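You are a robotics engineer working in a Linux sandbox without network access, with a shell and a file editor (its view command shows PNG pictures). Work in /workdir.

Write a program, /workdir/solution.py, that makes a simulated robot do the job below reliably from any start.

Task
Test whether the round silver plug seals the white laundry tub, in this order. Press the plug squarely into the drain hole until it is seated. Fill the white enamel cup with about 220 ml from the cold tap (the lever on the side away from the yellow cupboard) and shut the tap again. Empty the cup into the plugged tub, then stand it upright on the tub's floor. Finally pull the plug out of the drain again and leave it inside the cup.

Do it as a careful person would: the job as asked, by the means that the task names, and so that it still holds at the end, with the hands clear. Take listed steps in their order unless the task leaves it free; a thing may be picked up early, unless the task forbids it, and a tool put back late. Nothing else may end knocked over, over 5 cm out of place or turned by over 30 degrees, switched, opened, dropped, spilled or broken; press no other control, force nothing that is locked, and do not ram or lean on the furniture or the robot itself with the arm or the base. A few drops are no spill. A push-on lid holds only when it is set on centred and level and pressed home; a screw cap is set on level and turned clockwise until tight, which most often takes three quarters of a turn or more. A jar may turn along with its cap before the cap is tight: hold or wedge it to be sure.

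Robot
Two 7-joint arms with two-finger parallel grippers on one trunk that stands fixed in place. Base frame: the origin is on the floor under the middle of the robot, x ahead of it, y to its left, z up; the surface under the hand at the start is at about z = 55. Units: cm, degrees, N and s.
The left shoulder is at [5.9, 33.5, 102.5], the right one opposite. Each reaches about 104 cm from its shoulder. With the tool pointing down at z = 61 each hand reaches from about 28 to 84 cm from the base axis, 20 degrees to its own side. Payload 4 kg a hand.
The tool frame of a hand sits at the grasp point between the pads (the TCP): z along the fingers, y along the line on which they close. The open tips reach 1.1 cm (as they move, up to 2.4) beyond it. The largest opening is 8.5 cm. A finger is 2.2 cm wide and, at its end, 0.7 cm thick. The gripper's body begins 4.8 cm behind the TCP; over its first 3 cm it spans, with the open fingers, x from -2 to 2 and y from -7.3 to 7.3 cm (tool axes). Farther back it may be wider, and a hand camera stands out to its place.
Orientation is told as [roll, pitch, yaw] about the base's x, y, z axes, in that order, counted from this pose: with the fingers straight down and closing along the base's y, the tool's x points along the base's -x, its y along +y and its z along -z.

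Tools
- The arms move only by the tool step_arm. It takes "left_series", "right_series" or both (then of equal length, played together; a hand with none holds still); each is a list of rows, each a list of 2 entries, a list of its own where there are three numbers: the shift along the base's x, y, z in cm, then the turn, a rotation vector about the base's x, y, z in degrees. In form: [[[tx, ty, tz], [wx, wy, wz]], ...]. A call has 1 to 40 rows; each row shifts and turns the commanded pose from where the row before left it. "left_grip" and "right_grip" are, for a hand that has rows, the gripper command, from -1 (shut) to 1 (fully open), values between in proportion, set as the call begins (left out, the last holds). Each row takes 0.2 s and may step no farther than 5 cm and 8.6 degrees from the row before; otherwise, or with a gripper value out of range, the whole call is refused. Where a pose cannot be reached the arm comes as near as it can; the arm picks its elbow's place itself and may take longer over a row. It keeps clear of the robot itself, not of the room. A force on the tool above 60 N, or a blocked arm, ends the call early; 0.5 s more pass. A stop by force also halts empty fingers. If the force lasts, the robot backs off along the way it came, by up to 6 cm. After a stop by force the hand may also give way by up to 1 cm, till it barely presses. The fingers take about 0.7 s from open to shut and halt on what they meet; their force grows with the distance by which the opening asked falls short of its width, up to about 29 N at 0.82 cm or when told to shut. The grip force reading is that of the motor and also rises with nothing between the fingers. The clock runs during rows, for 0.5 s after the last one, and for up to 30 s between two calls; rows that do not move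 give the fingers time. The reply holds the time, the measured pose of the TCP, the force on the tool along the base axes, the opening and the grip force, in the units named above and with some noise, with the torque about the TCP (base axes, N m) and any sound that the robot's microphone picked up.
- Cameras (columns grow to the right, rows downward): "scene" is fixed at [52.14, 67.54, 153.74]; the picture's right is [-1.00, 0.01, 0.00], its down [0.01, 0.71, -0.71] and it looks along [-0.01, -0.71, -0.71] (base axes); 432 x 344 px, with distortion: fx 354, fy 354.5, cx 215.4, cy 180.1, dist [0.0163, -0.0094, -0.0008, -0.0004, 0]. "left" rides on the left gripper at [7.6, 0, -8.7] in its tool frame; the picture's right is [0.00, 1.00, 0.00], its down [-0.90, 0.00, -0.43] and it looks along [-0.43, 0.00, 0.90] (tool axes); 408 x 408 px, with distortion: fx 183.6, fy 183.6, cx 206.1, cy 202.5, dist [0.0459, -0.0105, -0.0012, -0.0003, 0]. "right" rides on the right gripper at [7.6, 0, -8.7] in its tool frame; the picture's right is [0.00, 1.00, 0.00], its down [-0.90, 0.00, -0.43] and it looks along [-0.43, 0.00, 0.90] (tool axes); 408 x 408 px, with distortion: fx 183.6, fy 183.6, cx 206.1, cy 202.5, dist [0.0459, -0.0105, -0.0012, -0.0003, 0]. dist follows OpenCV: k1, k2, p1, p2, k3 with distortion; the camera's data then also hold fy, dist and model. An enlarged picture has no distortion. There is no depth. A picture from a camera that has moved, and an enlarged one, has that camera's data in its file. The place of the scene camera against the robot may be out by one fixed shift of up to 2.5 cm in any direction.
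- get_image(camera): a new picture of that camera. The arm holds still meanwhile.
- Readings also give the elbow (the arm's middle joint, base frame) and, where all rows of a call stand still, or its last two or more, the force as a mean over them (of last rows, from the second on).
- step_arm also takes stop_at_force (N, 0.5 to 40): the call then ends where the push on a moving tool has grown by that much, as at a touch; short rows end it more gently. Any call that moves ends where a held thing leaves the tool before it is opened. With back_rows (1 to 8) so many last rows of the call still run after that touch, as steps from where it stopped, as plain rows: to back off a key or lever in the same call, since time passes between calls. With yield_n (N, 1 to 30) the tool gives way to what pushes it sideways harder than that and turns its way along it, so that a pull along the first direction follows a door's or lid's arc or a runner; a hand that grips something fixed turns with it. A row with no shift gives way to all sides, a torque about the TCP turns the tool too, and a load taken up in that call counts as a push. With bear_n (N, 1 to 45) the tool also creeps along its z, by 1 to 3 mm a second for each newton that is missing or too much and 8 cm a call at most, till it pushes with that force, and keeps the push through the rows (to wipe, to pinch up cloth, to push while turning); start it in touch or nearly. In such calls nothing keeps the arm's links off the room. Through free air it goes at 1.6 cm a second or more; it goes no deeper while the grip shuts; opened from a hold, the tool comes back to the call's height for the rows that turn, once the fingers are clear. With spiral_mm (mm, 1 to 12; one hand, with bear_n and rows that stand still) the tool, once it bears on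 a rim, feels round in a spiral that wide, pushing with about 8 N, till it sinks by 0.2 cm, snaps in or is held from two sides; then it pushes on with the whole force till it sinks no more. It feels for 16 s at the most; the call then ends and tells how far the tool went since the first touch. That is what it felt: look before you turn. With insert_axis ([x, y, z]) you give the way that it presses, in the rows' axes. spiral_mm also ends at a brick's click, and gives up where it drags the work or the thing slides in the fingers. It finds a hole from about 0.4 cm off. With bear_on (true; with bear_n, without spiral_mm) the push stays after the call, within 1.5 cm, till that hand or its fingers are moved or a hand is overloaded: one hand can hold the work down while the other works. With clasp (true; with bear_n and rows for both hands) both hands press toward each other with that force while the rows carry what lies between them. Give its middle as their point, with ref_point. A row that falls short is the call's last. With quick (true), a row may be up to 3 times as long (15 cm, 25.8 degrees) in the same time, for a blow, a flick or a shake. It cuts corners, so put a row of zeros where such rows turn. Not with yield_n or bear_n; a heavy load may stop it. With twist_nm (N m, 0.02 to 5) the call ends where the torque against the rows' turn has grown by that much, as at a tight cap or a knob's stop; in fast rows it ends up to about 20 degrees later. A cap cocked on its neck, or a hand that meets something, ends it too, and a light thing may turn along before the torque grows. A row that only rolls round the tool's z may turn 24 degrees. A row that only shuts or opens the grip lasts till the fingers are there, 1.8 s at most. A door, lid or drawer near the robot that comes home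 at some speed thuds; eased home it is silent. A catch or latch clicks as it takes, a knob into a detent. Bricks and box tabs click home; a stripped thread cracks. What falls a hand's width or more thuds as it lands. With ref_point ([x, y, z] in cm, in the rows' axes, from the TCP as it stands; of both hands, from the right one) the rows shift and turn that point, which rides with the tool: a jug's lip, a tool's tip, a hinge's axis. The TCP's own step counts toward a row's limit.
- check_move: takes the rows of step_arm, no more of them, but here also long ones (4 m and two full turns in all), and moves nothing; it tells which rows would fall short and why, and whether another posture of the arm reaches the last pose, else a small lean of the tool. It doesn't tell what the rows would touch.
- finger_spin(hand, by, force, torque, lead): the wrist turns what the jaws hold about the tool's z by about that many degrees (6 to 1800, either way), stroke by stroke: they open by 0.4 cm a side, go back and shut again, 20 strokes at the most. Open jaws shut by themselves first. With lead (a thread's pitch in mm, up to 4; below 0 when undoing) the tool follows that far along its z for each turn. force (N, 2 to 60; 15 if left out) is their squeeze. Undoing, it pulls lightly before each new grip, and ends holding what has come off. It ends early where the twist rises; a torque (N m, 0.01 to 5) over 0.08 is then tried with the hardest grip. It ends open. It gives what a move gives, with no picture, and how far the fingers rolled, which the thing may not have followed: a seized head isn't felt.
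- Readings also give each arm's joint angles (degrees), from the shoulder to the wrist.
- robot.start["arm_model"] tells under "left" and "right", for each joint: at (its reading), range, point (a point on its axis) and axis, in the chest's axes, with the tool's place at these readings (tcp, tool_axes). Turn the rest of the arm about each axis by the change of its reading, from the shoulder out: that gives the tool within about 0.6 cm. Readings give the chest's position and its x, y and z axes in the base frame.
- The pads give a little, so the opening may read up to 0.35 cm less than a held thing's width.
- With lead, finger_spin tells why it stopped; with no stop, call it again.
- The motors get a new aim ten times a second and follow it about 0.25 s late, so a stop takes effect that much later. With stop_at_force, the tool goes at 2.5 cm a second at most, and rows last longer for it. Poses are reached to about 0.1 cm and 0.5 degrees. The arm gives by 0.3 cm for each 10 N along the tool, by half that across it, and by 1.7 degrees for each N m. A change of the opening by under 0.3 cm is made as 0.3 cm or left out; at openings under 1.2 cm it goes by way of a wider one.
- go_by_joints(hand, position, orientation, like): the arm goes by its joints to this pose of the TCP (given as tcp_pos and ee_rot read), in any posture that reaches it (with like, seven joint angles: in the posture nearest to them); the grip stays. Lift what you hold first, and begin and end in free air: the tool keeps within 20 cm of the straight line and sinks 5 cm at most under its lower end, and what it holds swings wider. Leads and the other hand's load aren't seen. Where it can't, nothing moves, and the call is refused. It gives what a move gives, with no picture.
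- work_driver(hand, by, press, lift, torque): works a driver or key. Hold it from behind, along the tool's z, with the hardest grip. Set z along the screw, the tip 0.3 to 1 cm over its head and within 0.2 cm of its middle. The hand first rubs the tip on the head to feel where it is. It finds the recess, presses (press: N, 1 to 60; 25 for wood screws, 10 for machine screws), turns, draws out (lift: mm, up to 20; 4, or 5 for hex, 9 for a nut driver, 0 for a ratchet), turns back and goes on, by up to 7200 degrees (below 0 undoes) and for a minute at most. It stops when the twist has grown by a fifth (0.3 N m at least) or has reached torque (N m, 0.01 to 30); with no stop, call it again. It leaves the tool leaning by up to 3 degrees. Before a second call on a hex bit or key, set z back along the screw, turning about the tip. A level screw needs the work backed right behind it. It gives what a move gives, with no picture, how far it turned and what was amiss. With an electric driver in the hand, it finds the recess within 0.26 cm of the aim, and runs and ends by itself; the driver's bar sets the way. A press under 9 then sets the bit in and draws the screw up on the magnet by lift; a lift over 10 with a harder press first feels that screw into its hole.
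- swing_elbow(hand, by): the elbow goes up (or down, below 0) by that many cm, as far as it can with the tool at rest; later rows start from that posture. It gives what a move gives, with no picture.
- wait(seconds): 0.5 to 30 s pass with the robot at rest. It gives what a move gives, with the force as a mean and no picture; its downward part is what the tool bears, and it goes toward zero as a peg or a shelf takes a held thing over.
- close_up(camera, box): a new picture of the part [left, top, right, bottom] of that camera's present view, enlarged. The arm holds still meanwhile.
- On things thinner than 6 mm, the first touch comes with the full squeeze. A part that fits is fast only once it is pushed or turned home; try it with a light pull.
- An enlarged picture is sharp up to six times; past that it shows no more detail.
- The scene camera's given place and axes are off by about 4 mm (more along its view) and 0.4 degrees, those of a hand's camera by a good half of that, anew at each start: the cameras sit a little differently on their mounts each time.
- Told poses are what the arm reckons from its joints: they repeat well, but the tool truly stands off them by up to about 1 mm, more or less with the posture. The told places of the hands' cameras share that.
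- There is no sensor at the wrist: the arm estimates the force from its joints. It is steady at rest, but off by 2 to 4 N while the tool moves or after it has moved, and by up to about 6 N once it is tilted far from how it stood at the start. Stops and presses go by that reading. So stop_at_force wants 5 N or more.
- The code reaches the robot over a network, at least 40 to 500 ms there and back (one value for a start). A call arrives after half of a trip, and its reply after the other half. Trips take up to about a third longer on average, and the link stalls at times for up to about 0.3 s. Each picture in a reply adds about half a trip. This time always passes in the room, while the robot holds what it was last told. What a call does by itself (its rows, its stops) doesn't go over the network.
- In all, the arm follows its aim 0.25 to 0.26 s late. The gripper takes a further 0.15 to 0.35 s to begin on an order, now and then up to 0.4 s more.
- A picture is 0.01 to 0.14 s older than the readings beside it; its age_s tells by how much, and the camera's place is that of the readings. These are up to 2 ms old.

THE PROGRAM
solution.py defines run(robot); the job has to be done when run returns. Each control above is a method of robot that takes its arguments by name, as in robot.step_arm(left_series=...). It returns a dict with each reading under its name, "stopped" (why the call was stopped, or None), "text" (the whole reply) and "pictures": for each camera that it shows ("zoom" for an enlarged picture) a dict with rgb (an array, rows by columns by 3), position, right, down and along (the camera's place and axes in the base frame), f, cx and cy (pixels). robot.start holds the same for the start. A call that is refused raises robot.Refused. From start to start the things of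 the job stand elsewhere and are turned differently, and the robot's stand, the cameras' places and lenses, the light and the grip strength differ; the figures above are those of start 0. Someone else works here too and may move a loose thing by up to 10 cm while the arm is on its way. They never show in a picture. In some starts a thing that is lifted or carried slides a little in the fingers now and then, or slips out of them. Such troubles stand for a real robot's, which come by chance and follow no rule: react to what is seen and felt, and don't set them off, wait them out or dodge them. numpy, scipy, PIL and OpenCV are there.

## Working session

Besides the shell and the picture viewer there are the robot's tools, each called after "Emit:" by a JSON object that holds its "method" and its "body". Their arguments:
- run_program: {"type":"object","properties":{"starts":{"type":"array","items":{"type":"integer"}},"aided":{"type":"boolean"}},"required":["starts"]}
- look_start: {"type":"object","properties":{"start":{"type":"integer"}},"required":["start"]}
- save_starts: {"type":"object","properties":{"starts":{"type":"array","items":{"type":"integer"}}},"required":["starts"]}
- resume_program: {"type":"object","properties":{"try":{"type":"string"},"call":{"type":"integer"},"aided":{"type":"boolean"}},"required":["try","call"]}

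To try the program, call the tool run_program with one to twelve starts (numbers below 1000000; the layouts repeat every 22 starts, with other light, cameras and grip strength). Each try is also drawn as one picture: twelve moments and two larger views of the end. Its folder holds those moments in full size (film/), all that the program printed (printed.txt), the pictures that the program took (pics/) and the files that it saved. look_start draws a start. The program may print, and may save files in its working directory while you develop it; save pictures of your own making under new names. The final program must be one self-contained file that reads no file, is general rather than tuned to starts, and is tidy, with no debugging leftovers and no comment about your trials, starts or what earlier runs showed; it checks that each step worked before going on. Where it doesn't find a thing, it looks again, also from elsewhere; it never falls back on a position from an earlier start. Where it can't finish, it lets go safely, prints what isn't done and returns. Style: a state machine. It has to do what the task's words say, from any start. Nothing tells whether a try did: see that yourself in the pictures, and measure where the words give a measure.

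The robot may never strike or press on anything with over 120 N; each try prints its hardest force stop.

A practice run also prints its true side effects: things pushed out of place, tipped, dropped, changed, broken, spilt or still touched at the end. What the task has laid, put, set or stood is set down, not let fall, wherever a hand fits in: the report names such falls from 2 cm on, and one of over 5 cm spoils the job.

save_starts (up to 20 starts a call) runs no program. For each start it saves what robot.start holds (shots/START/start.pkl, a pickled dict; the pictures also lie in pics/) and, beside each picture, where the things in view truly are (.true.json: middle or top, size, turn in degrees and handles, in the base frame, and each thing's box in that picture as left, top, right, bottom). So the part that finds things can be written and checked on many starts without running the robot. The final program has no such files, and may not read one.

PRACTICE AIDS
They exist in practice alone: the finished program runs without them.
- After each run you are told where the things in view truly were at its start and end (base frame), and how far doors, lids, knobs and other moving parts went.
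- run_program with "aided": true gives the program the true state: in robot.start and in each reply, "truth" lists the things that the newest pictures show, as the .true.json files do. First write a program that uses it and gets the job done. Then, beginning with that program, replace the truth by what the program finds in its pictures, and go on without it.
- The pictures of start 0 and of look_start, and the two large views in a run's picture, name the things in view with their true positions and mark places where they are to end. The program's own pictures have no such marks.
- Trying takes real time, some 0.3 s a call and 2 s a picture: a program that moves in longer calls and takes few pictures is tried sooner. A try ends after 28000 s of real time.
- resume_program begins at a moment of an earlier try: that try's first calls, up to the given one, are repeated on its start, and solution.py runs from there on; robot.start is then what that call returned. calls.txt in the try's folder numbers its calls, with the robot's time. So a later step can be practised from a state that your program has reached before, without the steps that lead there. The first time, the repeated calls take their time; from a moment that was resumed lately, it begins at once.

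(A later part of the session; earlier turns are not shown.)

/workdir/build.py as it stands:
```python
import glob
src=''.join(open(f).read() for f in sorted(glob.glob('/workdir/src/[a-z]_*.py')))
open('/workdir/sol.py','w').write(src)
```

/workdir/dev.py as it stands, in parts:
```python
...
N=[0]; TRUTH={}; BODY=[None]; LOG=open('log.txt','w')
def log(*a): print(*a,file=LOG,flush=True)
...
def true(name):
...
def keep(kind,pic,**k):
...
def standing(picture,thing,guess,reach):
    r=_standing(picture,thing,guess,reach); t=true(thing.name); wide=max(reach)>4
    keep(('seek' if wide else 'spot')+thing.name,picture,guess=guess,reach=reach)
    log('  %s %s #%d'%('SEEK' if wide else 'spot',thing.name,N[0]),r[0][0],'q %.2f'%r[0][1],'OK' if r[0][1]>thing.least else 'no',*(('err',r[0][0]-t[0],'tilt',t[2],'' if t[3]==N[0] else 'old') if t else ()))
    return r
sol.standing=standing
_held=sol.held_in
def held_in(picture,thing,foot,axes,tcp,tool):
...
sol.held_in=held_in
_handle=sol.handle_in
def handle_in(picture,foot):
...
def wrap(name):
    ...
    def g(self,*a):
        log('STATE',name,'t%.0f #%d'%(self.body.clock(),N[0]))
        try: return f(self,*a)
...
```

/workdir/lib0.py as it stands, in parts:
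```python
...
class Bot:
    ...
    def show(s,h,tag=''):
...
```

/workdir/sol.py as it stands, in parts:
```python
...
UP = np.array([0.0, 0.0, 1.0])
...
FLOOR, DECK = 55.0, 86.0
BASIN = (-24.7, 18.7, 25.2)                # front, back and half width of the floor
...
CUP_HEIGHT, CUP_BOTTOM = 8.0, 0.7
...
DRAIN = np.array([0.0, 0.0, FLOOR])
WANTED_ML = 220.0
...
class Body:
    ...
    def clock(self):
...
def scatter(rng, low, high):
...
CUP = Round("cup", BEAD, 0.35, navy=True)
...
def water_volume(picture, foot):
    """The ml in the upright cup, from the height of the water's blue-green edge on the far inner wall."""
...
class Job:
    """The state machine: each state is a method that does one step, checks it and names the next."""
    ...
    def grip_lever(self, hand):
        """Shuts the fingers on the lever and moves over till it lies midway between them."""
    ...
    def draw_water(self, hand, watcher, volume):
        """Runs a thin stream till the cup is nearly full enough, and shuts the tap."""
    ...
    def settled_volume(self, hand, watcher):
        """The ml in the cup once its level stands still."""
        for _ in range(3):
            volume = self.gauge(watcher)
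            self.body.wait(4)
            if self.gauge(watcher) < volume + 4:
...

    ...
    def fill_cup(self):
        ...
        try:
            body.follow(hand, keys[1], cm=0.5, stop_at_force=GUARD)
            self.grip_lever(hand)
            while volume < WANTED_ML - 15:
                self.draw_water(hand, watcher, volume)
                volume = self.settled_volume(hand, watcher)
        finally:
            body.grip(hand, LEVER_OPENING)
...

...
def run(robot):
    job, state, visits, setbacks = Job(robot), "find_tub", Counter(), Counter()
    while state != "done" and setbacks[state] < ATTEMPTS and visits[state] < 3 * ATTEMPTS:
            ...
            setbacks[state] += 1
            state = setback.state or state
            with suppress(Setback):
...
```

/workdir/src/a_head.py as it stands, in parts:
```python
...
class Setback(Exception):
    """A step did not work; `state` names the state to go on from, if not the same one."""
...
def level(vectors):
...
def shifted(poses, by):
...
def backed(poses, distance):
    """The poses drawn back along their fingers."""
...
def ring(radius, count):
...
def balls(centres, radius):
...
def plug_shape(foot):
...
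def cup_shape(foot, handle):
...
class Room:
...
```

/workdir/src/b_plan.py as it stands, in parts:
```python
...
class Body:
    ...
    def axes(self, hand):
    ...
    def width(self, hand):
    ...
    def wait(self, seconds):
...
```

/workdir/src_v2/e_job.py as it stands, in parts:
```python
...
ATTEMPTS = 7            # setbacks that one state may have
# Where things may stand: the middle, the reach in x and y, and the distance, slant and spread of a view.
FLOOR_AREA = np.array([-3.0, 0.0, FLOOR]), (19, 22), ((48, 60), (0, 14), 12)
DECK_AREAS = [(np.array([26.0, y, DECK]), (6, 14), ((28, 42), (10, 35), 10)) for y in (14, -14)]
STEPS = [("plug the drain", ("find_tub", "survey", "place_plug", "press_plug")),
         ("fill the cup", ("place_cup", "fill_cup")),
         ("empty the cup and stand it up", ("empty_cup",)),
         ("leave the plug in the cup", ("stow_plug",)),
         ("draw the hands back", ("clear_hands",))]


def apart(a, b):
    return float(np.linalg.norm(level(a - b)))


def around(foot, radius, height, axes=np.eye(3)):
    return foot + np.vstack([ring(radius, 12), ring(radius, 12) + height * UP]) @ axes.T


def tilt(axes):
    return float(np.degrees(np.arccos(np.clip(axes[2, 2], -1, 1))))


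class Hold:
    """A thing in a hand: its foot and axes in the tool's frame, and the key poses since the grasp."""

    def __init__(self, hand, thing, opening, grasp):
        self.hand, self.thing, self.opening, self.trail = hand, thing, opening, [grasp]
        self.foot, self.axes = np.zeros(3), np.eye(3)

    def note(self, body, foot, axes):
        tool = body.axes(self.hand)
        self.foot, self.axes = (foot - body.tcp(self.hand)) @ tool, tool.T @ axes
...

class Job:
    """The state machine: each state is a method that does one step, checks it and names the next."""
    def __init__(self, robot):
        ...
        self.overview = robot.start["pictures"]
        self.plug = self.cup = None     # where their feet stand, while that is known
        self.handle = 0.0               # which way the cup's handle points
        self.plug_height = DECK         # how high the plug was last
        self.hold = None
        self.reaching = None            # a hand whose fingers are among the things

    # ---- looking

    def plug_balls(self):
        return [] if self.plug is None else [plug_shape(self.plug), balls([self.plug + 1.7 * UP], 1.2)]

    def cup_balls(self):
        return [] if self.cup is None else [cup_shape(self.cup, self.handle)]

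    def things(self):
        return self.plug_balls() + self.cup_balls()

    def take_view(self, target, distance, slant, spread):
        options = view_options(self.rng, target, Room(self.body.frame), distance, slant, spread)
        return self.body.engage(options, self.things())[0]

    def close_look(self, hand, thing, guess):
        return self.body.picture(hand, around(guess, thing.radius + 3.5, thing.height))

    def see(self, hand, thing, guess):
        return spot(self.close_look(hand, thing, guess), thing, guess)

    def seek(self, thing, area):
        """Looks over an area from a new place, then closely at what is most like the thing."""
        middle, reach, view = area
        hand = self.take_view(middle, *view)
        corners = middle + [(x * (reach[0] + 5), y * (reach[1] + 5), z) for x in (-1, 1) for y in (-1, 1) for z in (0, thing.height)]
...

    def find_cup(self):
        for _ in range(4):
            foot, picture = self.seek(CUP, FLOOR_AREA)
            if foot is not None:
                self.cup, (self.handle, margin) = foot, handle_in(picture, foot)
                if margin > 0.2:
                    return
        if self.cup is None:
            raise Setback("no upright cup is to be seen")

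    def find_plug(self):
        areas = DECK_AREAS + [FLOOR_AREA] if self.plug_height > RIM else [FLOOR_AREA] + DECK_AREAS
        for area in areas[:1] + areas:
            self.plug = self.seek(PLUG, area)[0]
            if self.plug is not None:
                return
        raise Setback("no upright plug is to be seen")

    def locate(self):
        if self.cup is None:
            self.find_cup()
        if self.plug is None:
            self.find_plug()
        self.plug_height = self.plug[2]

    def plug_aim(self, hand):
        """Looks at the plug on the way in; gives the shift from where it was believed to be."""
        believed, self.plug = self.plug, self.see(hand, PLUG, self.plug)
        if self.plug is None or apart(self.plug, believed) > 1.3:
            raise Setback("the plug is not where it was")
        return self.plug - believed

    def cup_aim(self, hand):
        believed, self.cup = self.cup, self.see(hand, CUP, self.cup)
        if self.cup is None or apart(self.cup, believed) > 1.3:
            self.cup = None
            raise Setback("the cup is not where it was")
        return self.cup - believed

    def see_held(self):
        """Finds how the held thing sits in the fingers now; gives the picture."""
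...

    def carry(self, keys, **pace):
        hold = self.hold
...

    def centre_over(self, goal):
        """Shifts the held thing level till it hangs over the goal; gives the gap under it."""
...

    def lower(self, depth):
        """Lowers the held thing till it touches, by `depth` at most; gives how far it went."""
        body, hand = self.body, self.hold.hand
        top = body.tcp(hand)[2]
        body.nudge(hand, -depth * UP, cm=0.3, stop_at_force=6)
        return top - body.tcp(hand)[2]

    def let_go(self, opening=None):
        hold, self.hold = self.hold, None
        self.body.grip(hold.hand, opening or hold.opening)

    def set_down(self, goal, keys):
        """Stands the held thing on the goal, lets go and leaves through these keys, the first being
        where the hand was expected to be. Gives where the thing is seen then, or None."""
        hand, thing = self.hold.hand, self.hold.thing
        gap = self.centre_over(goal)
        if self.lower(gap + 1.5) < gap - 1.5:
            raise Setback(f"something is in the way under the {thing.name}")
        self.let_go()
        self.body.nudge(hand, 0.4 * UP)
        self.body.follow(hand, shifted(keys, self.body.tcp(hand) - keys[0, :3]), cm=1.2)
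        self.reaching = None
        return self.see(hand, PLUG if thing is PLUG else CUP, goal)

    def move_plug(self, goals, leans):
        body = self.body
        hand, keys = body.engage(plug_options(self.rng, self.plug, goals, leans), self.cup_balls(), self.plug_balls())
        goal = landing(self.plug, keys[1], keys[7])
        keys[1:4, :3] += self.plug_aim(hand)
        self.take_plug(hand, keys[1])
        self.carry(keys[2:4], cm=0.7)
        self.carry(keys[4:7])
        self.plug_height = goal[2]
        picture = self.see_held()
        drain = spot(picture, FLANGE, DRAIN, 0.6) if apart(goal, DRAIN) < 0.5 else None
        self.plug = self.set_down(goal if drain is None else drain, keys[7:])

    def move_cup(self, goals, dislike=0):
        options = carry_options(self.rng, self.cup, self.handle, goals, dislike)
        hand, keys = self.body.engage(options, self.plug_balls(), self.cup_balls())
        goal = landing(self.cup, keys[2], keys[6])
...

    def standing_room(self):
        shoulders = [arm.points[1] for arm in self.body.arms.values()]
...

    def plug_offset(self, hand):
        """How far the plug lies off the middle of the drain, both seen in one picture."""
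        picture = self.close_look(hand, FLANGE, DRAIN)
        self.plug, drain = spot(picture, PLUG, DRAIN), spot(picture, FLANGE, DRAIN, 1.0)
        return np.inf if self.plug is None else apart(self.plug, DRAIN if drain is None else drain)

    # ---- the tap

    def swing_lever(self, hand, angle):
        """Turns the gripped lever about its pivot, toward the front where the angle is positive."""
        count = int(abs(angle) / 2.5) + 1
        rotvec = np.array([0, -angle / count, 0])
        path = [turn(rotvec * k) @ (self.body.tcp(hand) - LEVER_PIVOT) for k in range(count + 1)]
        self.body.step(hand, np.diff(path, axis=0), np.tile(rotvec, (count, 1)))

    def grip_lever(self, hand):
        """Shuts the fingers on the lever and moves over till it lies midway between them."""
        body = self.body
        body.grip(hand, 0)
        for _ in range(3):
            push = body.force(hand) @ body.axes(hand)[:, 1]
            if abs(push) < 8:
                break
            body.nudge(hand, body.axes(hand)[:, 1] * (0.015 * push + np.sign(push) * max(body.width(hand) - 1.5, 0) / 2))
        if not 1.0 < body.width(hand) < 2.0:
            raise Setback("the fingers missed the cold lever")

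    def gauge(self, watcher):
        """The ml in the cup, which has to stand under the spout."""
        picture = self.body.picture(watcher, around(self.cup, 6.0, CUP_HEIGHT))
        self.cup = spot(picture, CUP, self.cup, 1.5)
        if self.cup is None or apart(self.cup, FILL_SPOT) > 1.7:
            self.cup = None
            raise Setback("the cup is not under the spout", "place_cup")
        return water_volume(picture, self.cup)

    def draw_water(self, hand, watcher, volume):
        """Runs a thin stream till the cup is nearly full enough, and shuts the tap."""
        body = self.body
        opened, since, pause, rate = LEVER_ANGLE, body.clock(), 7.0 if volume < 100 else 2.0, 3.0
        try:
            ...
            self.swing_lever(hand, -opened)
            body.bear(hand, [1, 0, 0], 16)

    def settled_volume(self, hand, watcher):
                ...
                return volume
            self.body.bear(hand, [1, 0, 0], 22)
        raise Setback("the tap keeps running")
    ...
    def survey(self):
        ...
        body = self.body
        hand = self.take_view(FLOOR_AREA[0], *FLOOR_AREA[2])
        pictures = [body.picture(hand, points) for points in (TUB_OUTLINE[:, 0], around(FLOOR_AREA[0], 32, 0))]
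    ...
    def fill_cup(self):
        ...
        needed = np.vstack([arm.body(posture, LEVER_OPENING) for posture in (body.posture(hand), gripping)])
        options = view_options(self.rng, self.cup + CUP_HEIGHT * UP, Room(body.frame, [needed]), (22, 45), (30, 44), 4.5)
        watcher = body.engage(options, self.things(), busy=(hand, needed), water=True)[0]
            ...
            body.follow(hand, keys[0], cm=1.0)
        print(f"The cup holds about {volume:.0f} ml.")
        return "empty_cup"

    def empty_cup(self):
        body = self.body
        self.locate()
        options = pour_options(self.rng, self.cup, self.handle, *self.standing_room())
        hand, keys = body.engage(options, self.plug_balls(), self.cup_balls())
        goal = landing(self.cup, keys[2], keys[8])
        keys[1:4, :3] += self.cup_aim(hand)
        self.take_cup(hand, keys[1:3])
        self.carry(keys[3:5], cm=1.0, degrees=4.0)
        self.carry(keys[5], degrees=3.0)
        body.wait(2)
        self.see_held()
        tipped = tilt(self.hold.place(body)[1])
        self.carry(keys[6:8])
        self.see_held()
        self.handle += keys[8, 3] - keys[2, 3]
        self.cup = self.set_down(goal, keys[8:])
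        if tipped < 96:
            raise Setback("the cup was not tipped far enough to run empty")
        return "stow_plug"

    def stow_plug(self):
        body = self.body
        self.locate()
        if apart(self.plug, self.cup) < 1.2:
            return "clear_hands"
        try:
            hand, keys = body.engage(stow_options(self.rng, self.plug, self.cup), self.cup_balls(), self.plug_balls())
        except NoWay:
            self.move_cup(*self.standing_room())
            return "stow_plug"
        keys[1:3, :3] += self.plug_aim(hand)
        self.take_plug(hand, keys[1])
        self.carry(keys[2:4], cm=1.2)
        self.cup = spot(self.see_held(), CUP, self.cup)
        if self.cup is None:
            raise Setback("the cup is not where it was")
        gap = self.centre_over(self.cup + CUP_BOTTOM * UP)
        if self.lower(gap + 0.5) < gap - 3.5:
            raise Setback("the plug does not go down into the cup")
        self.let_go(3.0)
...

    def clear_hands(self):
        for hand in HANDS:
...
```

```bash
cd /workdir && python3 - <<'EOF'
s=open('src/e_job.py').read()
def sub(old,new):
    global s
    assert s.count(old)==1,(old[:70],s.count(old))
    s=s.replace(old,new)
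def span(a,b,new):
    global s
    i=s.index(a); j=s.index(b,i); s=s[:i]+new+s[j:]

span('STEPS = [','class Job:','''STEPS = [("plug the drain", ("find_tub", "survey", "place_plug", "press_plug")),
         ("fill the cup", ("place_cup", "fill_cup")),
         ("empty the cup into the plugged tub and stand it up", ("check_plug", "empty_cup", "check_test")),
         ("leave the plug in the cup", ("stow_plug",)),
         ("draw the hands back", ("clear_hands",))]


def around(foot, radius, height):
    return foot + np.vstack([ring(radius, 12), ring(radius, 12) + height * UP])


class Hold:
    """A thing in a hand, and the key poses that the hand has gone through since the grasp."""

    def __init__(self, body, hand, thing, opening, grasp):
        self.body, self.hand, self.thing, self.opening, self.trail = body, hand, thing, opening, [grasp]
        self.offset = np.zeros(3)

    @property
    def foot(self):
        return self.body.tcp(self.hand) + self.body.axes(self.hand) @ self.offset

    @foot.setter
    def foot(self, foot):
        self.offset = (foot - self.body.tcp(self.hand)) @ self.body.axes(self.hand)


''')
span('        self.plug = self.cup = None ','    def close_look','''        self.plug = self.cup = None         # where their feet stand, while that is known
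        self.handle = 0.0                   # which way the cup's handle points
        self.plug_hint = DECK_AREAS[0][0]   # where the search for the plug begins
        self.viewpoints = deque(maxlen=2)
        self.hold = None
        self.reaching = None                # a hand whose fingers are among the things

    # ---- looking

    def plug_balls(self):
        return [] if self.plug is None else [plug_shape(self.plug), balls(self.plug + np.outer([1.7, 3], UP), 1.2)]

    def cup_balls(self):
        return [] if self.cup is None else [cup_shape(self.cup, self.handle)]

    def things(self):
        return self.plug_balls() + self.cup_balls()

    def room(self, things=()):
        return Room(self.body.frame, things)

    def take_view(self, target, view, hiding=()):
        """Takes a hand's camera to a new place from which it sees the target; gives that hand."""
        body = self.body
        hand = body.engage(view_options(self.rng, self.room(hiding), target, *view, self.viewpoints), self.things())[0]
        self.viewpoints.append(body.tcp(hand) + body.axes(hand) @ CAMERA)
        return hand

''')
sub('hand = self.take_view(middle, *view)','hand = self.take_view(middle, view)')
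sub('self.take_view(FLOOR_AREA[0], *FLOOR_AREA[2])','self.take_view(FLOOR_AREA[0], FLOOR_AREA[2])')
span('    def find_cup','    def cup_aim','''    def find_cup(self):
        best = 0.0
        for _ in range(4):
            foot, picture = self.seek(CUP, FLOOR_AREA)
            if foot is not None:
                self.cup, (handle, margin) = foot, handle_in(picture, foot)
                if margin > best:
                    self.handle, best = handle, margin
                if best > 0.25:
                    return
        if self.cup is None:
            raise Setback("no upright cup is to be seen")

    def find_plug(self):
        areas = sorted([FLOOR_AREA, *DECK_AREAS], key=lambda area: apart(area[0], self.plug_hint) + 30 * (
            (area is FLOOR_AREA) != (self.plug_hint[0] < BASIN[1])))
        for area in areas[:1] + areas:
            self.plug = self.seek(PLUG, area)[0]
            if self.plug is not None:
                return
        raise Setback("no upright plug is to be seen")

    def locate(self):
        if self.cup is None:
            self.find_cup()
        if self.plug is None:
            self.find_plug()
        self.plug_hint = self.plug

    def plug_aim(self, picture):
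        """Finds the plug on the way in; gives the shift from where it was believed to be."""
        believed, self.plug = self.plug, spot(picture, PLUG, self.plug)
        if self.plug is None or apart(self.plug, believed) > 1.3:
            raise Setback("the plug is not where it was")
        return self.plug - believed

''')
span('    def see_held','    def carry','''    def plug_offset(self, hand):
        """How far the plug lies off the middle of the drain, both seen in one picture."""
        picture = self.close_look(hand, FLANGE, DRAIN)
        self.plug = spot(picture, PLUG, DRAIN)
        return np.inf if self.plug is None else apart(self.plug, self.drain_in(picture))

    @staticmethod
    def drain_in(picture):
        drain = spot(picture, FLANGE, DRAIN, 1.0)
        return DRAIN if drain is None else drain

    def drain_is_plugged(self):
        return any(self.plug_offset(self.take_view(DRAIN, DRAIN_VIEW, self.cup_balls())) < 0.8 for _ in range(2))

    def see_held_plug(self):
        """Finds how the plug sits in the fingers now; gives the picture."""
        hold = self.hold
        picture = self.body.picture(hold.hand, around(hold.foot - 2 * UP, PLUG_R + 2.5, PLUG_HEIGHT + 2))
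        hold.foot = held_plug_in(picture, hold.foot)
        return picture

    # ---- handling

    def take(self, hand, keys, thing, foot, widths):
        """Goes in through these keys, the last being the grasp, and shuts the fingers on the thing."""
        body = self.body
        self.reaching, opening = hand, body.width(hand)
        body.follow(hand, keys, cm=0.5, stop_at_force=GUARD)
        body.grip(hand, 0)
        if not widths[0] < body.width(hand) < widths[1]:
            body.grip(hand, opening)
            raise Setback(f"the fingers missed the {thing.name}")
        self.hold = Hold(body, hand, thing, opening, keys[-1])
        self.hold.foot = foot

    def take_plug(self, hand, grasp):
        foot, self.plug = self.plug, None
        self.take(hand, [backed(grasp, 5), grasp], PLUG, foot, (1.6, 2.4))

    def take_cup(self, hand, keys):
        foot, self.cup = self.cup, None
        self.take(hand, keys, CUP, foot, (0.45, 1.5))

''')
span('    def centre_over','    def standing_room','''    def lower(self, depth):
        """Lowers the held thing by `depth` at most; gives how far it went till it touched, or infinity."""
        body, hand = self.body, self.hold.hand
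        top = body.tcp(hand)[2]
        return top - body.tcp(hand)[2] if body.nudge(hand, -depth * UP, cm=0.3, stop_at_force=6) else np.inf

    def land(self, goal, early):
        """Takes the held thing over the goal and lowers it till it touches, `early` cm too soon at most."""
        hold = self.hold
        self.carry(shifted(hold.trail[-1], level(goal - hold.foot)), cm=1.0)
        gap = hold.foot[2] - goal[2]
        if not gap - early < self.lower(gap + 2.0) < np.inf:
            raise Setback(f"the {hold.thing.name} did not touch down where it should")

    def let_go(self, opening=None):
        hold, self.hold = self.hold, None
        if hold.thing is PLUG:
            self.plug_hint = hold.foot
        self.body.grip(hold.hand, opening or hold.opening)

    def leave(self, goal, keys):
        """Lets go and leaves through these keys, the first being where the hand was expected to be.
        Gives where the thing is seen then, or None."""
        body, hand, thing = self.body, self.hold.hand, self.hold.thing
        self.let_go()
        body.nudge(hand, 0.4 * UP)
        body.follow(hand, shifted(keys, body.tcp(hand) - keys[0, :3]), cm=1.2)
        self.reaching = None
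        return self.see(hand, thing, goal)

    def move_plug(self, goals, leans):
        body = self.body
        options = plug_options(self.rng, self.room(self.cup_balls()), self.plug, goals, leans)
        hand, keys = body.engage(options, self.cup_balls(), self.plug_balls())
        goal = landing(self.plug, keys[1], keys[7])
        plugging = apart(goal, DRAIN) < 0.1
        picture = self.close_look(hand, PLUG, self.plug)
        keys[1:4, :3] += self.plug_aim(picture)
        if plugging and apart(self.plug, DRAIN) < 1.5:
            goal = self.drain_in(picture)
        self.take_plug(hand, keys[1])
        self.carry(keys[2:4], cm=0.7)
        self.carry(keys[4:7])
        self.see_held_plug()
        self.land(goal, 1.8)
        if plugging:
            for way in (-UP, UP):
                body.nudge(hand, 1.1 * way, cm=0.2)
        self.plug = self.leave(goal, keys[7:])

    def move_cup(self, goals, dislike=0):
        options = carry_options(self.rng, self.cup, self.handle, goals, dislike)
        hand, keys = self.body.engage(options, self.plug_balls(), self.cup_balls())
        goal = landing(self.cup, keys[2], keys[6])
        keys[1:4, :3] += self.cup_aim(hand)
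        self.take_cup(hand, keys[1:3])
        self.carry(keys[3:6], cm=1.2)
        self.land(goal, 3.5)
        self.handle += keys[6, 3] - keys[2, 3]
        self.cup = self.leave(goal, keys[6:])

''')
span('    def plug_offset(self, hand):\n        """How far the plug lies off the middle of the drain, both seen in one picture."""\n        picture = self.close_look(hand, FLANGE, DRAIN)\n        self.plug, drain','    # ---- the tap','')
sub('body.bear(hand, [1, 0, 0], 16)','body.bear(hand, [1, 0, 0], 20)')
sub('body.bear(hand, [1, 0, 0], 22)','body.bear(hand, [1, 0, 0], 25)')
sub('''view_options(self.rng, self.cup + CUP_HEIGHT * UP, Room(body.frame, [needed]), (22, 45), (30, 44), 4.5)''',
    '''view_options(self.rng, self.room([needed]), self.cup + CUP_HEIGHT * UP, *LEVEL_VIEW)''')
sub('''# Where things may stand: the middle, the reach in x and y, and the distance, slant and spread of a view.
''','''# Views: the ranges of the distance and of the slant from straight down, and the spread that has to show.
LEVEL_VIEW, DRAIN_VIEW = ((22, 60), (30, 46), 4.5), ((28, 50), (0, 25), 4.5)
# Where things may stand: the middle, the reach in x and y, and the view.
''')
sub('''        print(f"The cup holds about {volume:.0f} ml.")
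        return "empty_cup"
''','''        print(f"The cup holds about {volume:.0f} ml.")
        return "check_plug"

    def check_plug(self):
        if not self.drain_is_plugged():
            raise Setback("the plug is no longer in the drain", "place_plug")
        return "empty_cup"
''')
span('    def empty_cup','    def clear_hands','''    def empty_cup(self):
        body = self.body
        self.locate()
        options = pour_options(self.rng, self.cup, self.handle, *self.standing_room())
        hand, keys = body.engage(options, self.plug_balls(), self.cup_balls())
        goal = landing(self.cup, keys[2], keys[8])
        keys[1:4, :3] += self.cup_aim(hand)
        self.take_cup(hand, keys[1:3])
        self.carry(keys[3:5], cm=1.0, degrees=4.0)
        self.carry(keys[5], degrees=3.0)
        body.wait(2)
        self.carry(keys[6:8])
        self.land(goal, 4.0)
        self.handle += keys[8, 3] - keys[2, 3]
        self.cup = self.leave(goal, keys[8:])
        return "check_test"

    def check_test(self):
        """Makes sure that the cup has been emptied, and that the drain was plugged meanwhile."""
        if not self.drain_is_plugged():
            raise Setback("the plug has not stayed in the drain", "place_plug")
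        self.locate()
        hand = self.take_view(self.cup + CUP_HEIGHT * UP, LEVEL_VIEW)
        return "stow_plug" if self.gauge(hand) < 20 else "empty_cup"

    def stow_plug(self):
        body = self.body
        self.locate()
        if apart(self.plug, self.cup) < 1.2:
            return "clear_hands"
        try:
            options = stow_options(self.rng, self.room(self.cup_balls()), self.plug, self.cup)
            hand, keys = body.engage(options, self.cup_balls(), self.plug_balls())
        except NoWay:
            self.move_cup(*self.standing_room())
            return "stow_plug"
        keys[1:3, :3] += self.plug_aim(self.close_look(hand, PLUG, self.plug))
        self.take_plug(hand, keys[1])
        self.carry(keys[2:4], cm=1.2)
        self.cup = spot(self.see_held_plug(), CUP, self.cup)
        if self.cup is None:
            raise Setback("the cup is not where it was")
        self.land(self.cup + CUP_BOTTOM * UP, 3.5)
        self.let_go(3.0)
        body.nudge(hand, 12 * UP)
        self.reaching = None
        picture = self.close_look(hand, CUP, self.cup)
        self.cup = spot(picture, CUP, self.cup)
        self.plug = None if self.cup is None else spot(picture, PLUG, self.cup + 0.35 * UP, 0.8)
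        return "stow_plug"

''')
open('src/e_job.py','w').write(s)
EOF
sed -n '/def gauge/,/def settled_volume/p' src/e_job.py
```

```text
    def gauge(self, watcher):
        """The ml in the cup, which has to stand under the spout."""
        picture = self.body.picture(watcher, around(self.cup, 6.0, CUP_HEIGHT))
        self.cup = spot(picture, CUP, self.cup, 1.5)
        if self.cup is None or apart(self.cup, FILL_SPOT) > 1.7:
            self.cup = None
            raise Setback("the cup is not under the spout", "place_cup")
        return water_volume(picture, self.cup)

    def draw_water(self, hand, watcher, volume):
        """Runs a thin stream till the cup is nearly full enough, and shuts the tap."""
        body = self.body
        opened, since, pause, rate = LEVER_ANGLE, body.clock(), 7.0 if volume < 100 else 2.0, 3.0
        try:
            self.swing_lever(hand, opened)
            while volume + 2.2 * rate < WANTED_ML:
                body.wait(pause)
                before, volume = volume, self.gauge(watcher)
                span, since = body.clock() - since, body.clock()
                rate += ((volume - before) / span - rate) * min(span / 6, 1)
                change = 0.7 if rate < 1.5 else -0.7 if rate > 5.5 else 0
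                if opened + change > 13:
                    raise Setback("no water arrives in the cup")
                if change:
                    opened += change
                    self.swing_lever(hand, change)
                pause = np.clip((WANTED_ML - volume) / max(rate, 3) * 0.6 - 1.5, 0.5, 8)
        finally:
            self.swing_lever(hand, -opened)
            body.bear(hand, [1, 0, 0], 20)

    def settled_volume(self, hand, watcher):
```

```bash
cd /workdir && python3 - <<'EOF'
s=open('src/e_job.py').read()
def sub(old,new):
    global s
    assert s.count(old)==1,(old[:70],s.count(old))
    s=s.replace(old,new)
def span(a,b,new):
    global s
    i=s.index(a); j=s.index(b,i); s=s[:i]+new+s[j:]
span('    def gauge(self, watcher):','    def draw_water','')
sub('''    def see_held_plug(self):''','''    def gauge(self, hand):
        """The ml in the cup, seen from this hand."""
        picture = self.body.picture(hand, around(self.cup, 6.0, CUP_HEIGHT))
        self.cup = spot(picture, CUP, self.cup, 1.5)
        if self.cup is None:
            raise Setback("the cup is not where it was")
        return water_volume(picture, self.cup)

    def see_held_plug(self):''')
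span('        areas = sorted([FLOOR_AREA','        for area in areas[:1]','''        decks = sorted(DECK_AREAS, key=lambda area: apart(area[0], self.plug_hint))
        areas = [FLOOR_AREA, *decks] if self.plug_hint[0] < BASIN[1] else [*decks, FLOOR_AREA]
''')
span('    def drain_is_plugged','    def gauge','')
span('        volume = self.gauge(watcher)\n        try:','        finally:\n            body.grip(hand, LEVER','''        try:
            body.follow(hand, keys[1], cm=0.5, stop_at_force=GUARD)
            self.grip_lever(hand)
            while (volume := self.settled_volume(hand, watcher)) < WANTED_ML - 15:
                self.draw_water(hand, watcher, volume)
''')
span('        return "check_plug"\n','    def empty_cup','''        self.pours = 0
        return "check_plug"

    def check_plug(self):
        """The plug has to sit in the drain both before and after the pouring."""
        self.locate()
        if not any(self.plug_offset(self.take_view(DRAIN, DRAIN_VIEW, self.cup_balls())) < 0.8 for _ in range(2)):
            raise Setback("the plug has not stayed in the drain", "place_plug")
        return "check_cup" if self.pours else "empty_cup"

''')
sub('''        body.wait(2)
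        self.carry(keys[6:8])''','''        body.wait(2)
        self.pours += 1
        self.carry(keys[6:8])''')
span('        return "check_test"\n','    def stow_plug','''        return "check_plug"

    def check_cup(self):
        self.locate()
        left = self.gauge(self.take_view(self.cup + CUP_HEIGHT * UP, LEVEL_VIEW))
        if left > 20 and self.pours < 3:
            return "empty_cup"
        if left > 20:
            print(f"Not done: about {left:.0f} ml seem to stay in the cup.")
        return "stow_plug"

''')
sub('("check_plug", "empty_cup", "check_test")','("check_plug", "empty_cup", "check_cup")')
sub('''        self.hold = None
        self.reaching = None                #''','''        self.pours = 0                      # how often the cup has been tipped since it was filled
        self.hold = None
        self.reaching = None                #''')
sub('''STEPS = [''','''AFTER_SETBACK = {"empty_cup": "check_plug"}
STEPS = [''')
sub('state = setback.state or state','state = setback.state or AFTER_SETBACK.get(state, state)')
sub('''    job, state, visits, setbacks = Job(robot), "find_tub", Counter(), Counter()''','''    job, state, visits, setbacks = Job(robot), "find_tub", Counter(), Counter()''')
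open('src/e_job.py','w').write(s)

s=open('dev.py').read()
span('_held=sol.held_in','_handle=','''_held=sol.held_plug_in
def held_plug_in(picture,foot):
    f=_held(picture,foot); t=true('plug')
    keep('heldplug',picture,foot=foot)
    log('  held plug #%d'%N[0],f,'slid',f-foot,*(('err',f-t[0],'true tilt',t[2]) if t else ()))
    return f
sol.held_plug_in=held_plug_in
''')
sub("keep(('seek' if wide else 'spot')+thing.name,picture,guess=guess,reach=reach)","nm='open' if thing is OPEN_DRAIN else thing.name\n    keep(('seek' if wide else 'spot')+nm,picture,guess=guess,reach=reach)")
sub("('SEEK' if wide else 'spot',thing.name,N[0])","('SEEK' if wide else 'spot',nm,N[0])")
sub("log('STATE',name,'t%.0f #%d'%(self.body.clock(),N[0]))","log('STATE',name,'t%.0f #%d'%(self.body.clock(),N[0]),*((k,true(k)[0],true(k)[2]) for k in('plug','cup') if true(k)))")
open('dev.py','w').write(s)
EOF
python3 build.py && python3 -m pyflakes sol.py 2>/dev/null; cat > t8.py <<'EOF'
from t5 import *
def two(b,room,plug): return plug_options(b.rng,room,plug,scatter(b.rng, [25, 14, DECK], [27, 20, DECK]) * [1, np.sign(plug[1]), 1], (30, 85))
for s in map(int,sys.argv[1:]):
    b,plug,cup,hd=mk(s); print(s,plug.round(1)); room=Room(b.frame,[cup_shape(cup,hd)])
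    for name,f in(('direct',lambda:plug_options(b.rng,room,plug,DRAIN,(0,52))),('two',lambda:two(b,room,plug))):
        try: t=time.time(); o=f(); print('   %.1f'%(time.time()-t),end=''); test(b,name,o,[cup_shape(cup,hd)])
        except NoWay as e: print('  ',name,e)
EOF
python3 t8.py 20 6 13 16
```

```text
20 [28.6  7.3 86. ]
   direct there is no room for the fingers at the plug
   0.4  two    3.3s l n=344 11.2 [-74, 65, 180] q[-4, 68, 6, 44, -75, 74, 107] | r n=0 --
6 [27.3  8.3 86. ]
   0.4  direct 5.6s l n=318 7.8 [-64, 22, 180] q[2, 40, -14, 63, 8, 57, 4] | r n=18 --
   0.4  two    4.0s l n=306 5.9 [-62, 37, 180] q[-27, 43, -60, 91, 62, 37, -38] | r n=371 8.8 [-47, 54, 180] q[50, 58, -13, 54, -107, -57, 86]
13 [25.8  6.9 86. ]
   0.4  direct 5.7s l n=301 8.4 [-31, 31, 0] q[32, 57, 58, 48, 115, -68, 42] | r n=0 --
   0.4  two    4.1s l n=464 5.4 [-35, 43, 180] q[13, 44, 9, 71, -45, 34, 57] | r n=341 9.8 [-14, 60, 180] q[40, 64, -22, 51, -92, -64, 78]
16 [23.3  5.8 86. ]
   0.4  direct 7.7s l n=371 5.4 [-33, 26, 180] q[17, 40, -12, 65, 28, 57, -50] | r n=355 7.9 [-21, 33, 180] q[16, 61, -67, 52, 76, 66, -43]
   0.4  two    3.3s l n=313 4.3 [-25, 33, 180] q[29, 38, 0, 72, 32, 51, -65] | r n=321 5.1 [-25, 46, 180] q[42, 42, 2, 77, 38, 22, -52]
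```

Emit:
{"method": "run_program", "body": {"starts": [1,3,6,11,12,14,15,17,18,19,20,21], "aided": true}}

```text
start 1: the program ran to its end; ended at 534 s after 228 calls; force stops 0; side effects: none; picture: runs/021_start1/film.png
truly, at the start (base frame, cm): plug middle [69.1, 25.5, 87.3], turned -122.0 degrees; laundry tub plug hole top [64.6, -6.2, 55.0], turned -45.0 degrees; mixing cup middle [76.8, -11.7, 59.0], turned 117.0 degrees; laundry tub middle [66.8, -3.9, 43.0], turned -45.0 degrees; laundry tub inside top [62.4, -8.3, 55.0], turned -45.0 degrees
truly, at the end (base frame, cm): plug middle [51.1, -4.8, 56.7], turned -124.0 degrees; laundry tub plug hole top [64.6, -6.2, 55.0], turned -45.0 degrees; mixing cup middle [49.9, -4.2, 59.0], turned 154.0 degrees; laundry tub middle [66.8, -3.9, 43.0], turned -45.0 degrees; laundry tub inside top [62.4, -8.3, 55.0], turned -45.0 degrees
truly, parts that move: tap spout turns from 0 (shut) to 60 (open) degrees: 0 at the start, 0 to 0 on the way, 0 at the end; cold tap turns from 0 (shut) to 85 (open) degrees: -0 at the start, -0 to 7.1 on the way, 0 at the end; hot tap turns from 0 (shut) to 85 (open) degrees: 0 at the start, 0 to 0 on the way, -0 at the end
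Setback in place_plug: the fingers missed the plug.
The cup holds about 220 ml.
Done: the plug lies in the cup, which stands upright in the tub.

start 3: the program ran to its end; ended at 203 s after 77 calls; force stops 0; side effects: none; picture: runs/021_start3/film.png
truly, at the start (base frame, cm): plug middle [80.2, 12.9, 87.3], turned -152.0 degrees; laundry tub plug hole top [56.3, -5.0, 55.0], turned -90.0 degrees; mixing cup middle [68.0, -5.5, 59.0], turned -77.0 degrees; laundry tub middle [59.5, -5.0, 43.0], turned -90.0 degrees; laundry tub inside top [53.3, -5.0, 55.0], turned -90.0 degrees; tap spout middle [75.7, -5.0, 113.0], turned to 0.0 degrees (shut 0.0, open 60.0)
truly, at the end (base frame, cm): plug middle [56.3, -4.7, 56.3], turned -144.0 degrees; laundry tub plug hole top [56.3, -5.0, 55.0], turned -90.0 degrees; mixing cup middle [65.5, -6.0, 59.0], turned -85.0 degrees; laundry tub middle [59.5, -5.0, 43.0], turned -90.0 degrees; laundry tub inside top [53.3, -5.0, 55.0], turned -90.0 degrees
truly, parts that move: tap spout turns from 0 (shut) to 60 (open) degrees: 0 at the start, 0 to 0 on the way, 0 at the end; cold tap turns from 0 (shut) to 85 (open) degrees: -0 at the start, -0 to -0 on the way, -0 at the end; hot tap turns from 0 (shut) to 85 (open) degrees: 0 at the start, 0 to 0 on the way, 0 at the end
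Setback in fill_cup: no free way was found.
Setback in fill_cup: no free way was found.
Setback in fill_cup: no free way was found.
Setback in fill_cup: no free way was found.
Setback in fill_cup: no free way was found.
Setback in fill_cup: no free way was found.
Setback in fill_cup: no free way was found.
Not done: fill the cup; empty the cup into the plugged tub and stand it up; leave the plug in the cup; draw the hands back.

start 6: the program ran to its end; ended at 554 s after 216 calls; force stops 0; side effects: none; picture: runs/021_start6/film.png
truly, at the start (base frame, cm): plug middle [78.0, 19.0, 87.3], turned 169.0 degrees; laundry tub plug hole top [64.6, -6.2, 55.0], turned -45.0 degrees; mixing cup middle [49.5, -14.1, 59.0], turned 145.0 degrees; laundry tub middle [66.8, -3.9, 43.0], turned -45.0 degrees; laundry tub inside top [62.4, -8.3, 55.0], turned -45.0 degrees
truly, at the end (base frame, cm): plug middle [48.5, -2.8, 56.7], turned 148.0 degrees; laundry tub plug hole top [64.6, -6.2, 55.0], turned -45.0 degrees; mixing cup middle [47.8, -1.4, 59.0], turned 120.0 degrees; laundry tub middle [66.8, -3.9, 43.0], turned -45.0 degrees; laundry tub inside top [62.4, -8.3, 55.0], turned -45.0 degrees
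truly, parts that move: tap spout turns from 0 (shut) to 60 (open) degrees: 0 at the start, 0 to 0 on the way, -0 at the end; hot tap turns from 0 (shut) to 85 (open) degrees: 0 at the start, 0 to 0 on the way, 0 at the end; cold tap turns from 0 (shut) to 85 (open) degrees: -0 at the start, -0 to 9.3 on the way, 0.1 at the end; bucket handle turns from 93 (shut) to -93 (open) degrees: 93 at the start, 93 to 93 on the way, 93 at the end
Setback in place_plug: the fingers missed the plug.
Setback in place_plug: the left hand did not get through: stopped in row 8 (left hand): the held thing left the tool; the commanded pose is now the measured one.
The cup holds about 225 ml.
Done: the plug lies in the cup, which stands upright in the tub.

start 11: the program ran to its end; ended at 619 s after 225 calls; force stops 0; side effects: none; picture: runs/021_start11/film.png
truly, at the start (base frame, cm): plug middle [65.9, 27.6, 87.3], turned 175.0 degrees; laundry tub plug hole top [64.6, -6.2, 55.0], turned -45.0 degrees; mixing cup middle [53.4, -21.5, 59.0], turned -47.0 degrees; laundry tub middle [66.8, -3.9, 43.0], turned -45.0 degrees; laundry tub inside top [62.4, -8.3, 55.0], turned -45.0 degrees
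truly, at the end (base frame, cm): plug middle [64.4, -19.3, 56.7], turned 170.0 degrees; laundry tub plug hole top [64.6, -6.2, 55.0], turned -45.0 degrees; mixing cup middle [65.7, -20.3, 59.0], turned -35.0 degrees; laundry tub middle [66.8, -3.9, 43.0], turned -45.0 degrees; laundry tub inside top [62.4, -8.3, 55.0], turned -45.0 degrees
truly, parts that move: tap spout turns from 0 (shut) to 60 (open) degrees: 0 at the start, 0 to 0 on the way, 0 at the end; cold tap turns from 0 (shut) to 85 (open) degrees: -0 at the start, -0 to 7.2 on the way, 0.1 at the end; hot tap turns from 0 (shut) to 85 (open) degrees: 0 at the start, 0 to 0 on the way, 0 at the end
Setback in press_plug: the knob of the plug was not felt at its height.
The cup holds about 227 ml.
Done: the plug lies in the cup, which stands upright in the tub.

start 12: the program ran to its end; ended at 545 s after 234 calls; force stops 0; side effects: none; picture: runs/021_start12/film.png
truly, at the start (base frame, cm): plug middle [77.4, 21.8, 87.3], turned 128.0 degrees; laundry tub plug hole top [64.6, -6.2, 55.0], turned -45.0 degrees; mixing cup middle [51.9, -19.2, 59.0], turned 22.0 degrees; laundry tub middle [66.8, -3.9, 43.0], turned -45.0 degrees; laundry tub inside top [62.4, -8.3, 55.0], turned -45.0 degrees
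truly, at the end (base frame, cm): plug middle [50.4, -9.7, 56.7], turned 111.0 degrees; laundry tub plug hole top [64.6, -6.2, 55.0], turned -45.0 degrees; mixing cup middle [49.0, -9.3, 59.0], turned 159.0 degrees; laundry tub middle [66.8, -3.9, 43.0], turned -45.0 degrees; laundry tub inside top [62.4, -8.3, 55.0], turned -45.0 degrees
truly, parts that move: tap spout turns from 0 (shut) to 60 (open) degrees: 0 at the start, 0 to 0 on the way, 0 at the end; cold tap turns from 0 (shut) to 85 (open) degrees: -0 at the start, -0 to 8 on the way, 0.1 at the end; hot tap turns from 0 (shut) to 85 (open) degrees: 0 at the start, 0 to 0 on the way, 0 at the end
Setback in press_plug: the knob of the plug was not felt at its height.
The cup holds about 217 ml.
Done: the plug lies in the cup, which stands upright in the tub.

start 14: the program ran to its end; ended at 698 s after 300 calls; force stops 0; side effects: none; picture: runs/021_start14/film.png
truly, at the start (base frame, cm): plug middle [69.5, 30.5, 87.3], turned -50.0 degrees; laundry tub plug hole top [64.6, -6.2, 55.0], turned -45.0 degrees; mixing cup middle [57.7, -13.3, 59.0], turned -47.0 degrees; laundry tub middle [66.8, -3.9, 43.0], turned -45.0 degrees; laundry tub inside top [62.4, -8.3, 55.0], turned -45.0 degrees
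truly, at the end (base frame, cm): plug middle [64.9, -21.4, 56.7], turned -81.0 degrees; laundry tub plug hole top [64.6, -6.2, 55.0], turned -45.0 degrees; mixing cup middle [66.4, -21.6, 59.0], turned -12.0 degrees; laundry tub middle [66.8, -3.9, 43.0], turned -45.0 degrees; laundry tub inside top [62.4, -8.3, 55.0], turned -45.0 degrees
truly, parts that move: tap spout turns from 0 (shut) to 60 (open) degrees: 0 at the start, 0 to 0 on the way, 0 at the end; hot tap turns from 0 (shut) to 85 (open) degrees: 0 at the start, 0 to 0 on the way, 0 at the end; cold tap turns from 0 (shut) to 85 (open) degrees: -0 at the start, -0 to 7.6 on the way, -0 at the end
The cup holds about 225 ml.
Done: the plug lies in the cup, which stands upright in the tub.

start 15: the program ran to its end; ended at 422 s after 162 calls; force stops 0; side effects: none; picture: runs/021_start15/film.png
truly, at the start (base frame, cm): plug middle [72.5, 23.4, 87.3], turned -53.0 degrees; laundry tub plug hole top [64.6, -6.2, 55.0], turned -45.0 degrees; mixing cup middle [70.6, -26.9, 59.0], turned -62.0 degrees; laundry tub middle [66.8, -3.9, 43.0], turned -45.0 degrees; laundry tub inside top [62.4, -8.3, 55.0], turned -45.0 degrees
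truly, at the end (base frame, cm): plug middle [65.1, -18.9, 56.7], turned -59.0 degrees; laundry tub plug hole top [64.6, -6.2, 55.0], turned -45.0 degrees; mixing cup middle [65.9, -20.3, 59.0], turned -58.0 degrees; laundry tub middle [66.8, -3.9, 43.0], turned -45.0 degrees; laundry tub inside top [62.4, -8.3, 55.0], turned -45.0 degrees
truly, parts that move: tap spout turns from 0 (shut) to 60 (open) degrees: 0 at the start, 0 to 0 on the way, -0 at the end; cold tap turns from 0 (shut) to 85 (open) degrees: -0 at the start, -0 to 8.4 on the way, 0 at the end; hot tap turns from 0 (shut) to 85 (open) degrees: 0 at the start, 0 to 0 on the way, 0 at the end
The cup holds about 220 ml.
Done: the plug lies in the cup, which stands upright in the tub.

start 17: the program ran to its end; ended at 473 s after 201 calls; force stops 0; side effects: none; picture: runs/021_start17/film.png
truly, at the start (base frame, cm): plug middle [72.1, 20.4, 87.3], turned 103.0 degrees; laundry tub plug hole top [64.6, -6.2, 55.0], turned -45.0 degrees; mixing cup middle [81.1, -9.3, 59.0], turned 56.0 degrees; laundry tub middle [66.8, -3.9, 43.0], turned -45.0 degrees; laundry tub inside top [62.4, -8.3, 55.0], turned -45.0 degrees
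truly, at the end (base frame, cm): plug middle [50.4, -0.3, 56.7], turned 78.0 degrees; laundry tub plug hole top [64.6, -6.2, 55.0], turned -45.0 degrees; mixing cup middle [49.8, 1.0, 59.0], turned 114.0 degrees; laundry tub middle [66.8, -3.9, 43.0], turned -45.0 degrees; laundry tub inside top [62.4, -8.3, 55.0], turned -45.0 degrees
truly, parts that move: tap spout turns from 0 (shut) to 60 (open) degrees: 0 at the start, 0 to 0 on the way, 0 at the end; cold tap turns from 0 (shut) to 85 (open) degrees: -0 at the start, -0 to 7.5 on the way, 0 at the end; hot tap turns from 0 (shut) to 85 (open) degrees: 0 at the start, 0 to 0 on the way, 0 at the end
The cup holds about 220 ml.
Done: the plug lies in the cup, which stands upright in the tub.

start 18: the program ran to its end; ended at 493 s after 184 calls; force stops 0; side effects: none; picture: runs/021_start18/film.png
truly, at the start (base frame, cm): plug middle [85.7, 11.9, 87.3], turned -111.0 degrees; laundry tub plug hole top [61.3, 0.0, 55.0], turned -90.0 degrees; mixing cup middle [45.4, 4.7, 59.0], turned -121.0 degrees; laundry tub middle [64.4, 0.0, 43.0], turned -90.0 degrees; laundry tub inside top [58.3, 0.0, 55.0], turned -90.0 degrees
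truly, at the end (base frame, cm): plug middle [62.5, -15.1, 56.7], turned -60.0 degrees; laundry tub plug hole top [61.3, 0.0, 55.0], turned -90.0 degrees; mixing cup middle [62.2, -16.6, 59.0], turned -96.0 degrees; laundry tub middle [64.4, 0.0, 43.0], turned -90.0 degrees; laundry tub inside top [58.3, 0.0, 55.0], turned -90.0 degrees
truly, parts that move: tap spout turns from 0 (shut) to 60 (open) degrees: 0 at the start, 0 to 0 on the way, -0 at the end; cold tap turns from 0 (shut) to 85 (open) degrees: -0 at the start, -0 to 9.1 on the way, 0.1 at the end; hot tap turns from 0 (shut) to 85 (open) degrees: 0 at the start, 0 to 0 on the way, 0 at the end
The cup holds about 222 ml.
Done: the plug lies in the cup, which stands upright in the tub.

start 19: the program ran to its end; ended at 754 s after 369 calls; force stops 0; side effects: none; picture: runs/021_start19/film.png
truly, at the start (base frame, cm): plug middle [72.7, 23.1, 87.3], turned -40.0 degrees; laundry tub plug hole top [64.6, -6.2, 55.0], turned -45.0 degrees; mixing cup middle [65.2, -22.6, 59.0], turned -22.0 degrees; laundry tub middle [66.8, -3.9, 43.0], turned -45.0 degrees; laundry tub inside top [62.4, -8.3, 55.0], turned -45.0 degrees; tap spout middle [78.3, 7.6, 113.0], turned to 0.0 degrees (shut 0.0, open 60.0)
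truly, at the end (base frame, cm): plug middle [64.4, -6.2, 56.3], turned -104.0 degrees; laundry tub plug hole top [64.6, -6.2, 55.0], turned -45.0 degrees; mixing cup middle [72.4, 0.5, 59.0], turned -5.0 degrees; laundry tub middle [66.8, -3.9, 43.0], turned -45.0 degrees; laundry tub inside top [62.4, -8.3, 55.0], turned -45.0 degrees
truly, parts that move: tap spout turns from 0 (shut) to 60 (open) degrees: 0 at the start, 0 to 0 on the way, -0 at the end; hot tap turns from 0 (shut) to 85 (open) degrees: 0 at the start, 0 to 0 on the way, 0 at the end; cold tap turns from 0 (shut) to 85 (open) degrees: -0 at the start, -0 to 9.6 on the way, 0 at the end
The cup holds about 225 ml.
Setback in check_plug: the plug has not stayed in the drain.
Setback in press_plug: the plug is not seated.
Setback in press_plug: the plug is not seated.
Setback in press_plug: the plug is not seated.
Setback in press_plug: the plug is not seated.
Setback in press_plug: the plug is not seated.
Setback in press_plug: the plug is not seated.
Setback in press_plug: the plug is not seated.
Not done: plug the drain; fill the cup; empty the cup into the plugged tub and stand it up; leave the plug in the cup; draw the hands back.

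start 20: the program ran to its end; ended at 471 s after 193 calls; force stops 0; side effects: none; picture: runs/021_start20/film.png
truly, at the start (base frame, cm): plug middle [84.9, 2.3, 87.3], turned -66.0 degrees; laundry tub plug hole top [56.3, -5.0, 55.0], turned -90.0 degrees; mixing cup middle [52.4, -16.2, 59.0], turned 146.0 degrees; laundry tub middle [59.5, -5.0, 43.0], turned -90.0 degrees; laundry tub inside top [53.3, -5.0, 55.0], turned -90.0 degrees; tap spout middle [75.7, -5.0, 113.0], turned to 0.0 degrees (shut 0.0, open 60.0)
truly, at the end (base frame, cm): plug middle [47.0, -15.6, 56.7], turned -4.0 degrees; laundry tub plug hole top [56.3, -5.0, 55.0], turned -90.0 degrees; mixing cup middle [45.5, -16.3, 59.0], turned -153.0 degrees; laundry tub middle [59.5, -5.0, 43.0], turned -90.0 degrees; laundry tub inside top [53.3, -5.0, 55.0], turned -90.0 degrees
truly, parts that move: tap spout turns from 0 (shut) to 60 (open) degrees: 0 at the start, 0 to 0 on the way, -0 at the end; hot tap turns from 0 (shut) to 85 (open) degrees: 0 at the start, 0 to 0 on the way, 0 at the end; cold tap turns from 0 (shut) to 85 (open) degrees: -0 at the start, -0 to 9.4 on the way, 0 at the end
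Setback in place_plug: no free way was found.
Setback in place_plug: no free way was found.
Setback in place_plug: no free way was found.
Setback in place_plug: no free way was found.
Setback in place_plug: no free way was found.
Setback in place_plug: no free way was found.
Setback in place_cup: the cup did not touch down where it should.
The cup holds about 217 ml.
Done: the plug lies in the cup, which stands upright in the tub.

start 21: the program ran to its end; ended at 211 s after 88 calls; force stops 0; side effects: none; picture: runs/021_start21/film.png
truly, at the start (base frame, cm): plug middle [37.6, 65.5, 87.3], turned -99.0 degrees; laundry tub plug hole top [55.0, 41.3, 55.0], turned 0.0 degrees; mixing cup middle [46.9, 38.6, 59.0], turned -76.0 degrees; laundry tub middle [55.0, 44.4, 43.0], turned 0.0 degrees; laundry tub inside top [55.0, 38.3, 55.0], turned 0.0 degrees; tap spout middle [55.0, 60.7, 113.0], turned to 0.0 degrees (shut 0.0, open 60.0); hot tap middle [48.7, 68.5, 93.1], turned to 0.0 degrees (shut 0.0, open 85.0)
truly, at the end (base frame, cm): plug middle [55.1, 41.1, 56.3], turned -118.0 degrees; laundry tub plug hole top [55.0, 41.3, 55.0], turned 0.0 degrees; mixing cup middle [53.6, 50.7, 59.0], turned 164.0 degrees; laundry tub middle [55.0, 44.4, 43.0], turned 0.0 degrees; laundry tub inside top [55.0, 38.3, 55.0], turned 0.0 degrees; tap spout middle [55.0, 60.7, 113.0], turned to 0.0 degrees (shut 0.0, open 60.0)
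truly, parts that move: tap spout turns from 0 (shut) to 60 (open) degrees: 0 at the start, 0 to 0 on the way, 0 at the end; hot tap turns from 0 (shut) to 85 (open) degrees: 0 at the start, 0 to 0 on the way, 0 at the end; cold tap turns from 0 (shut) to 85 (open) degrees: -0 at the start, -0 to -0 on the way, -0 at the end
Setback in fill_cup: no free way was found.
Setback in fill_cup: no free way was found.
Setback in fill_cup: no free way was found.
Setback in fill_cup: no free way was found.
Setback in fill_cup: no free way was found.
Setback in fill_cup: no free way was found.
Setback in fill_cup: no free way was found.
Not done: fill the cup; empty the cup into the plugged tub and stand it up; leave the plug in the cup; draw the hands back.
```

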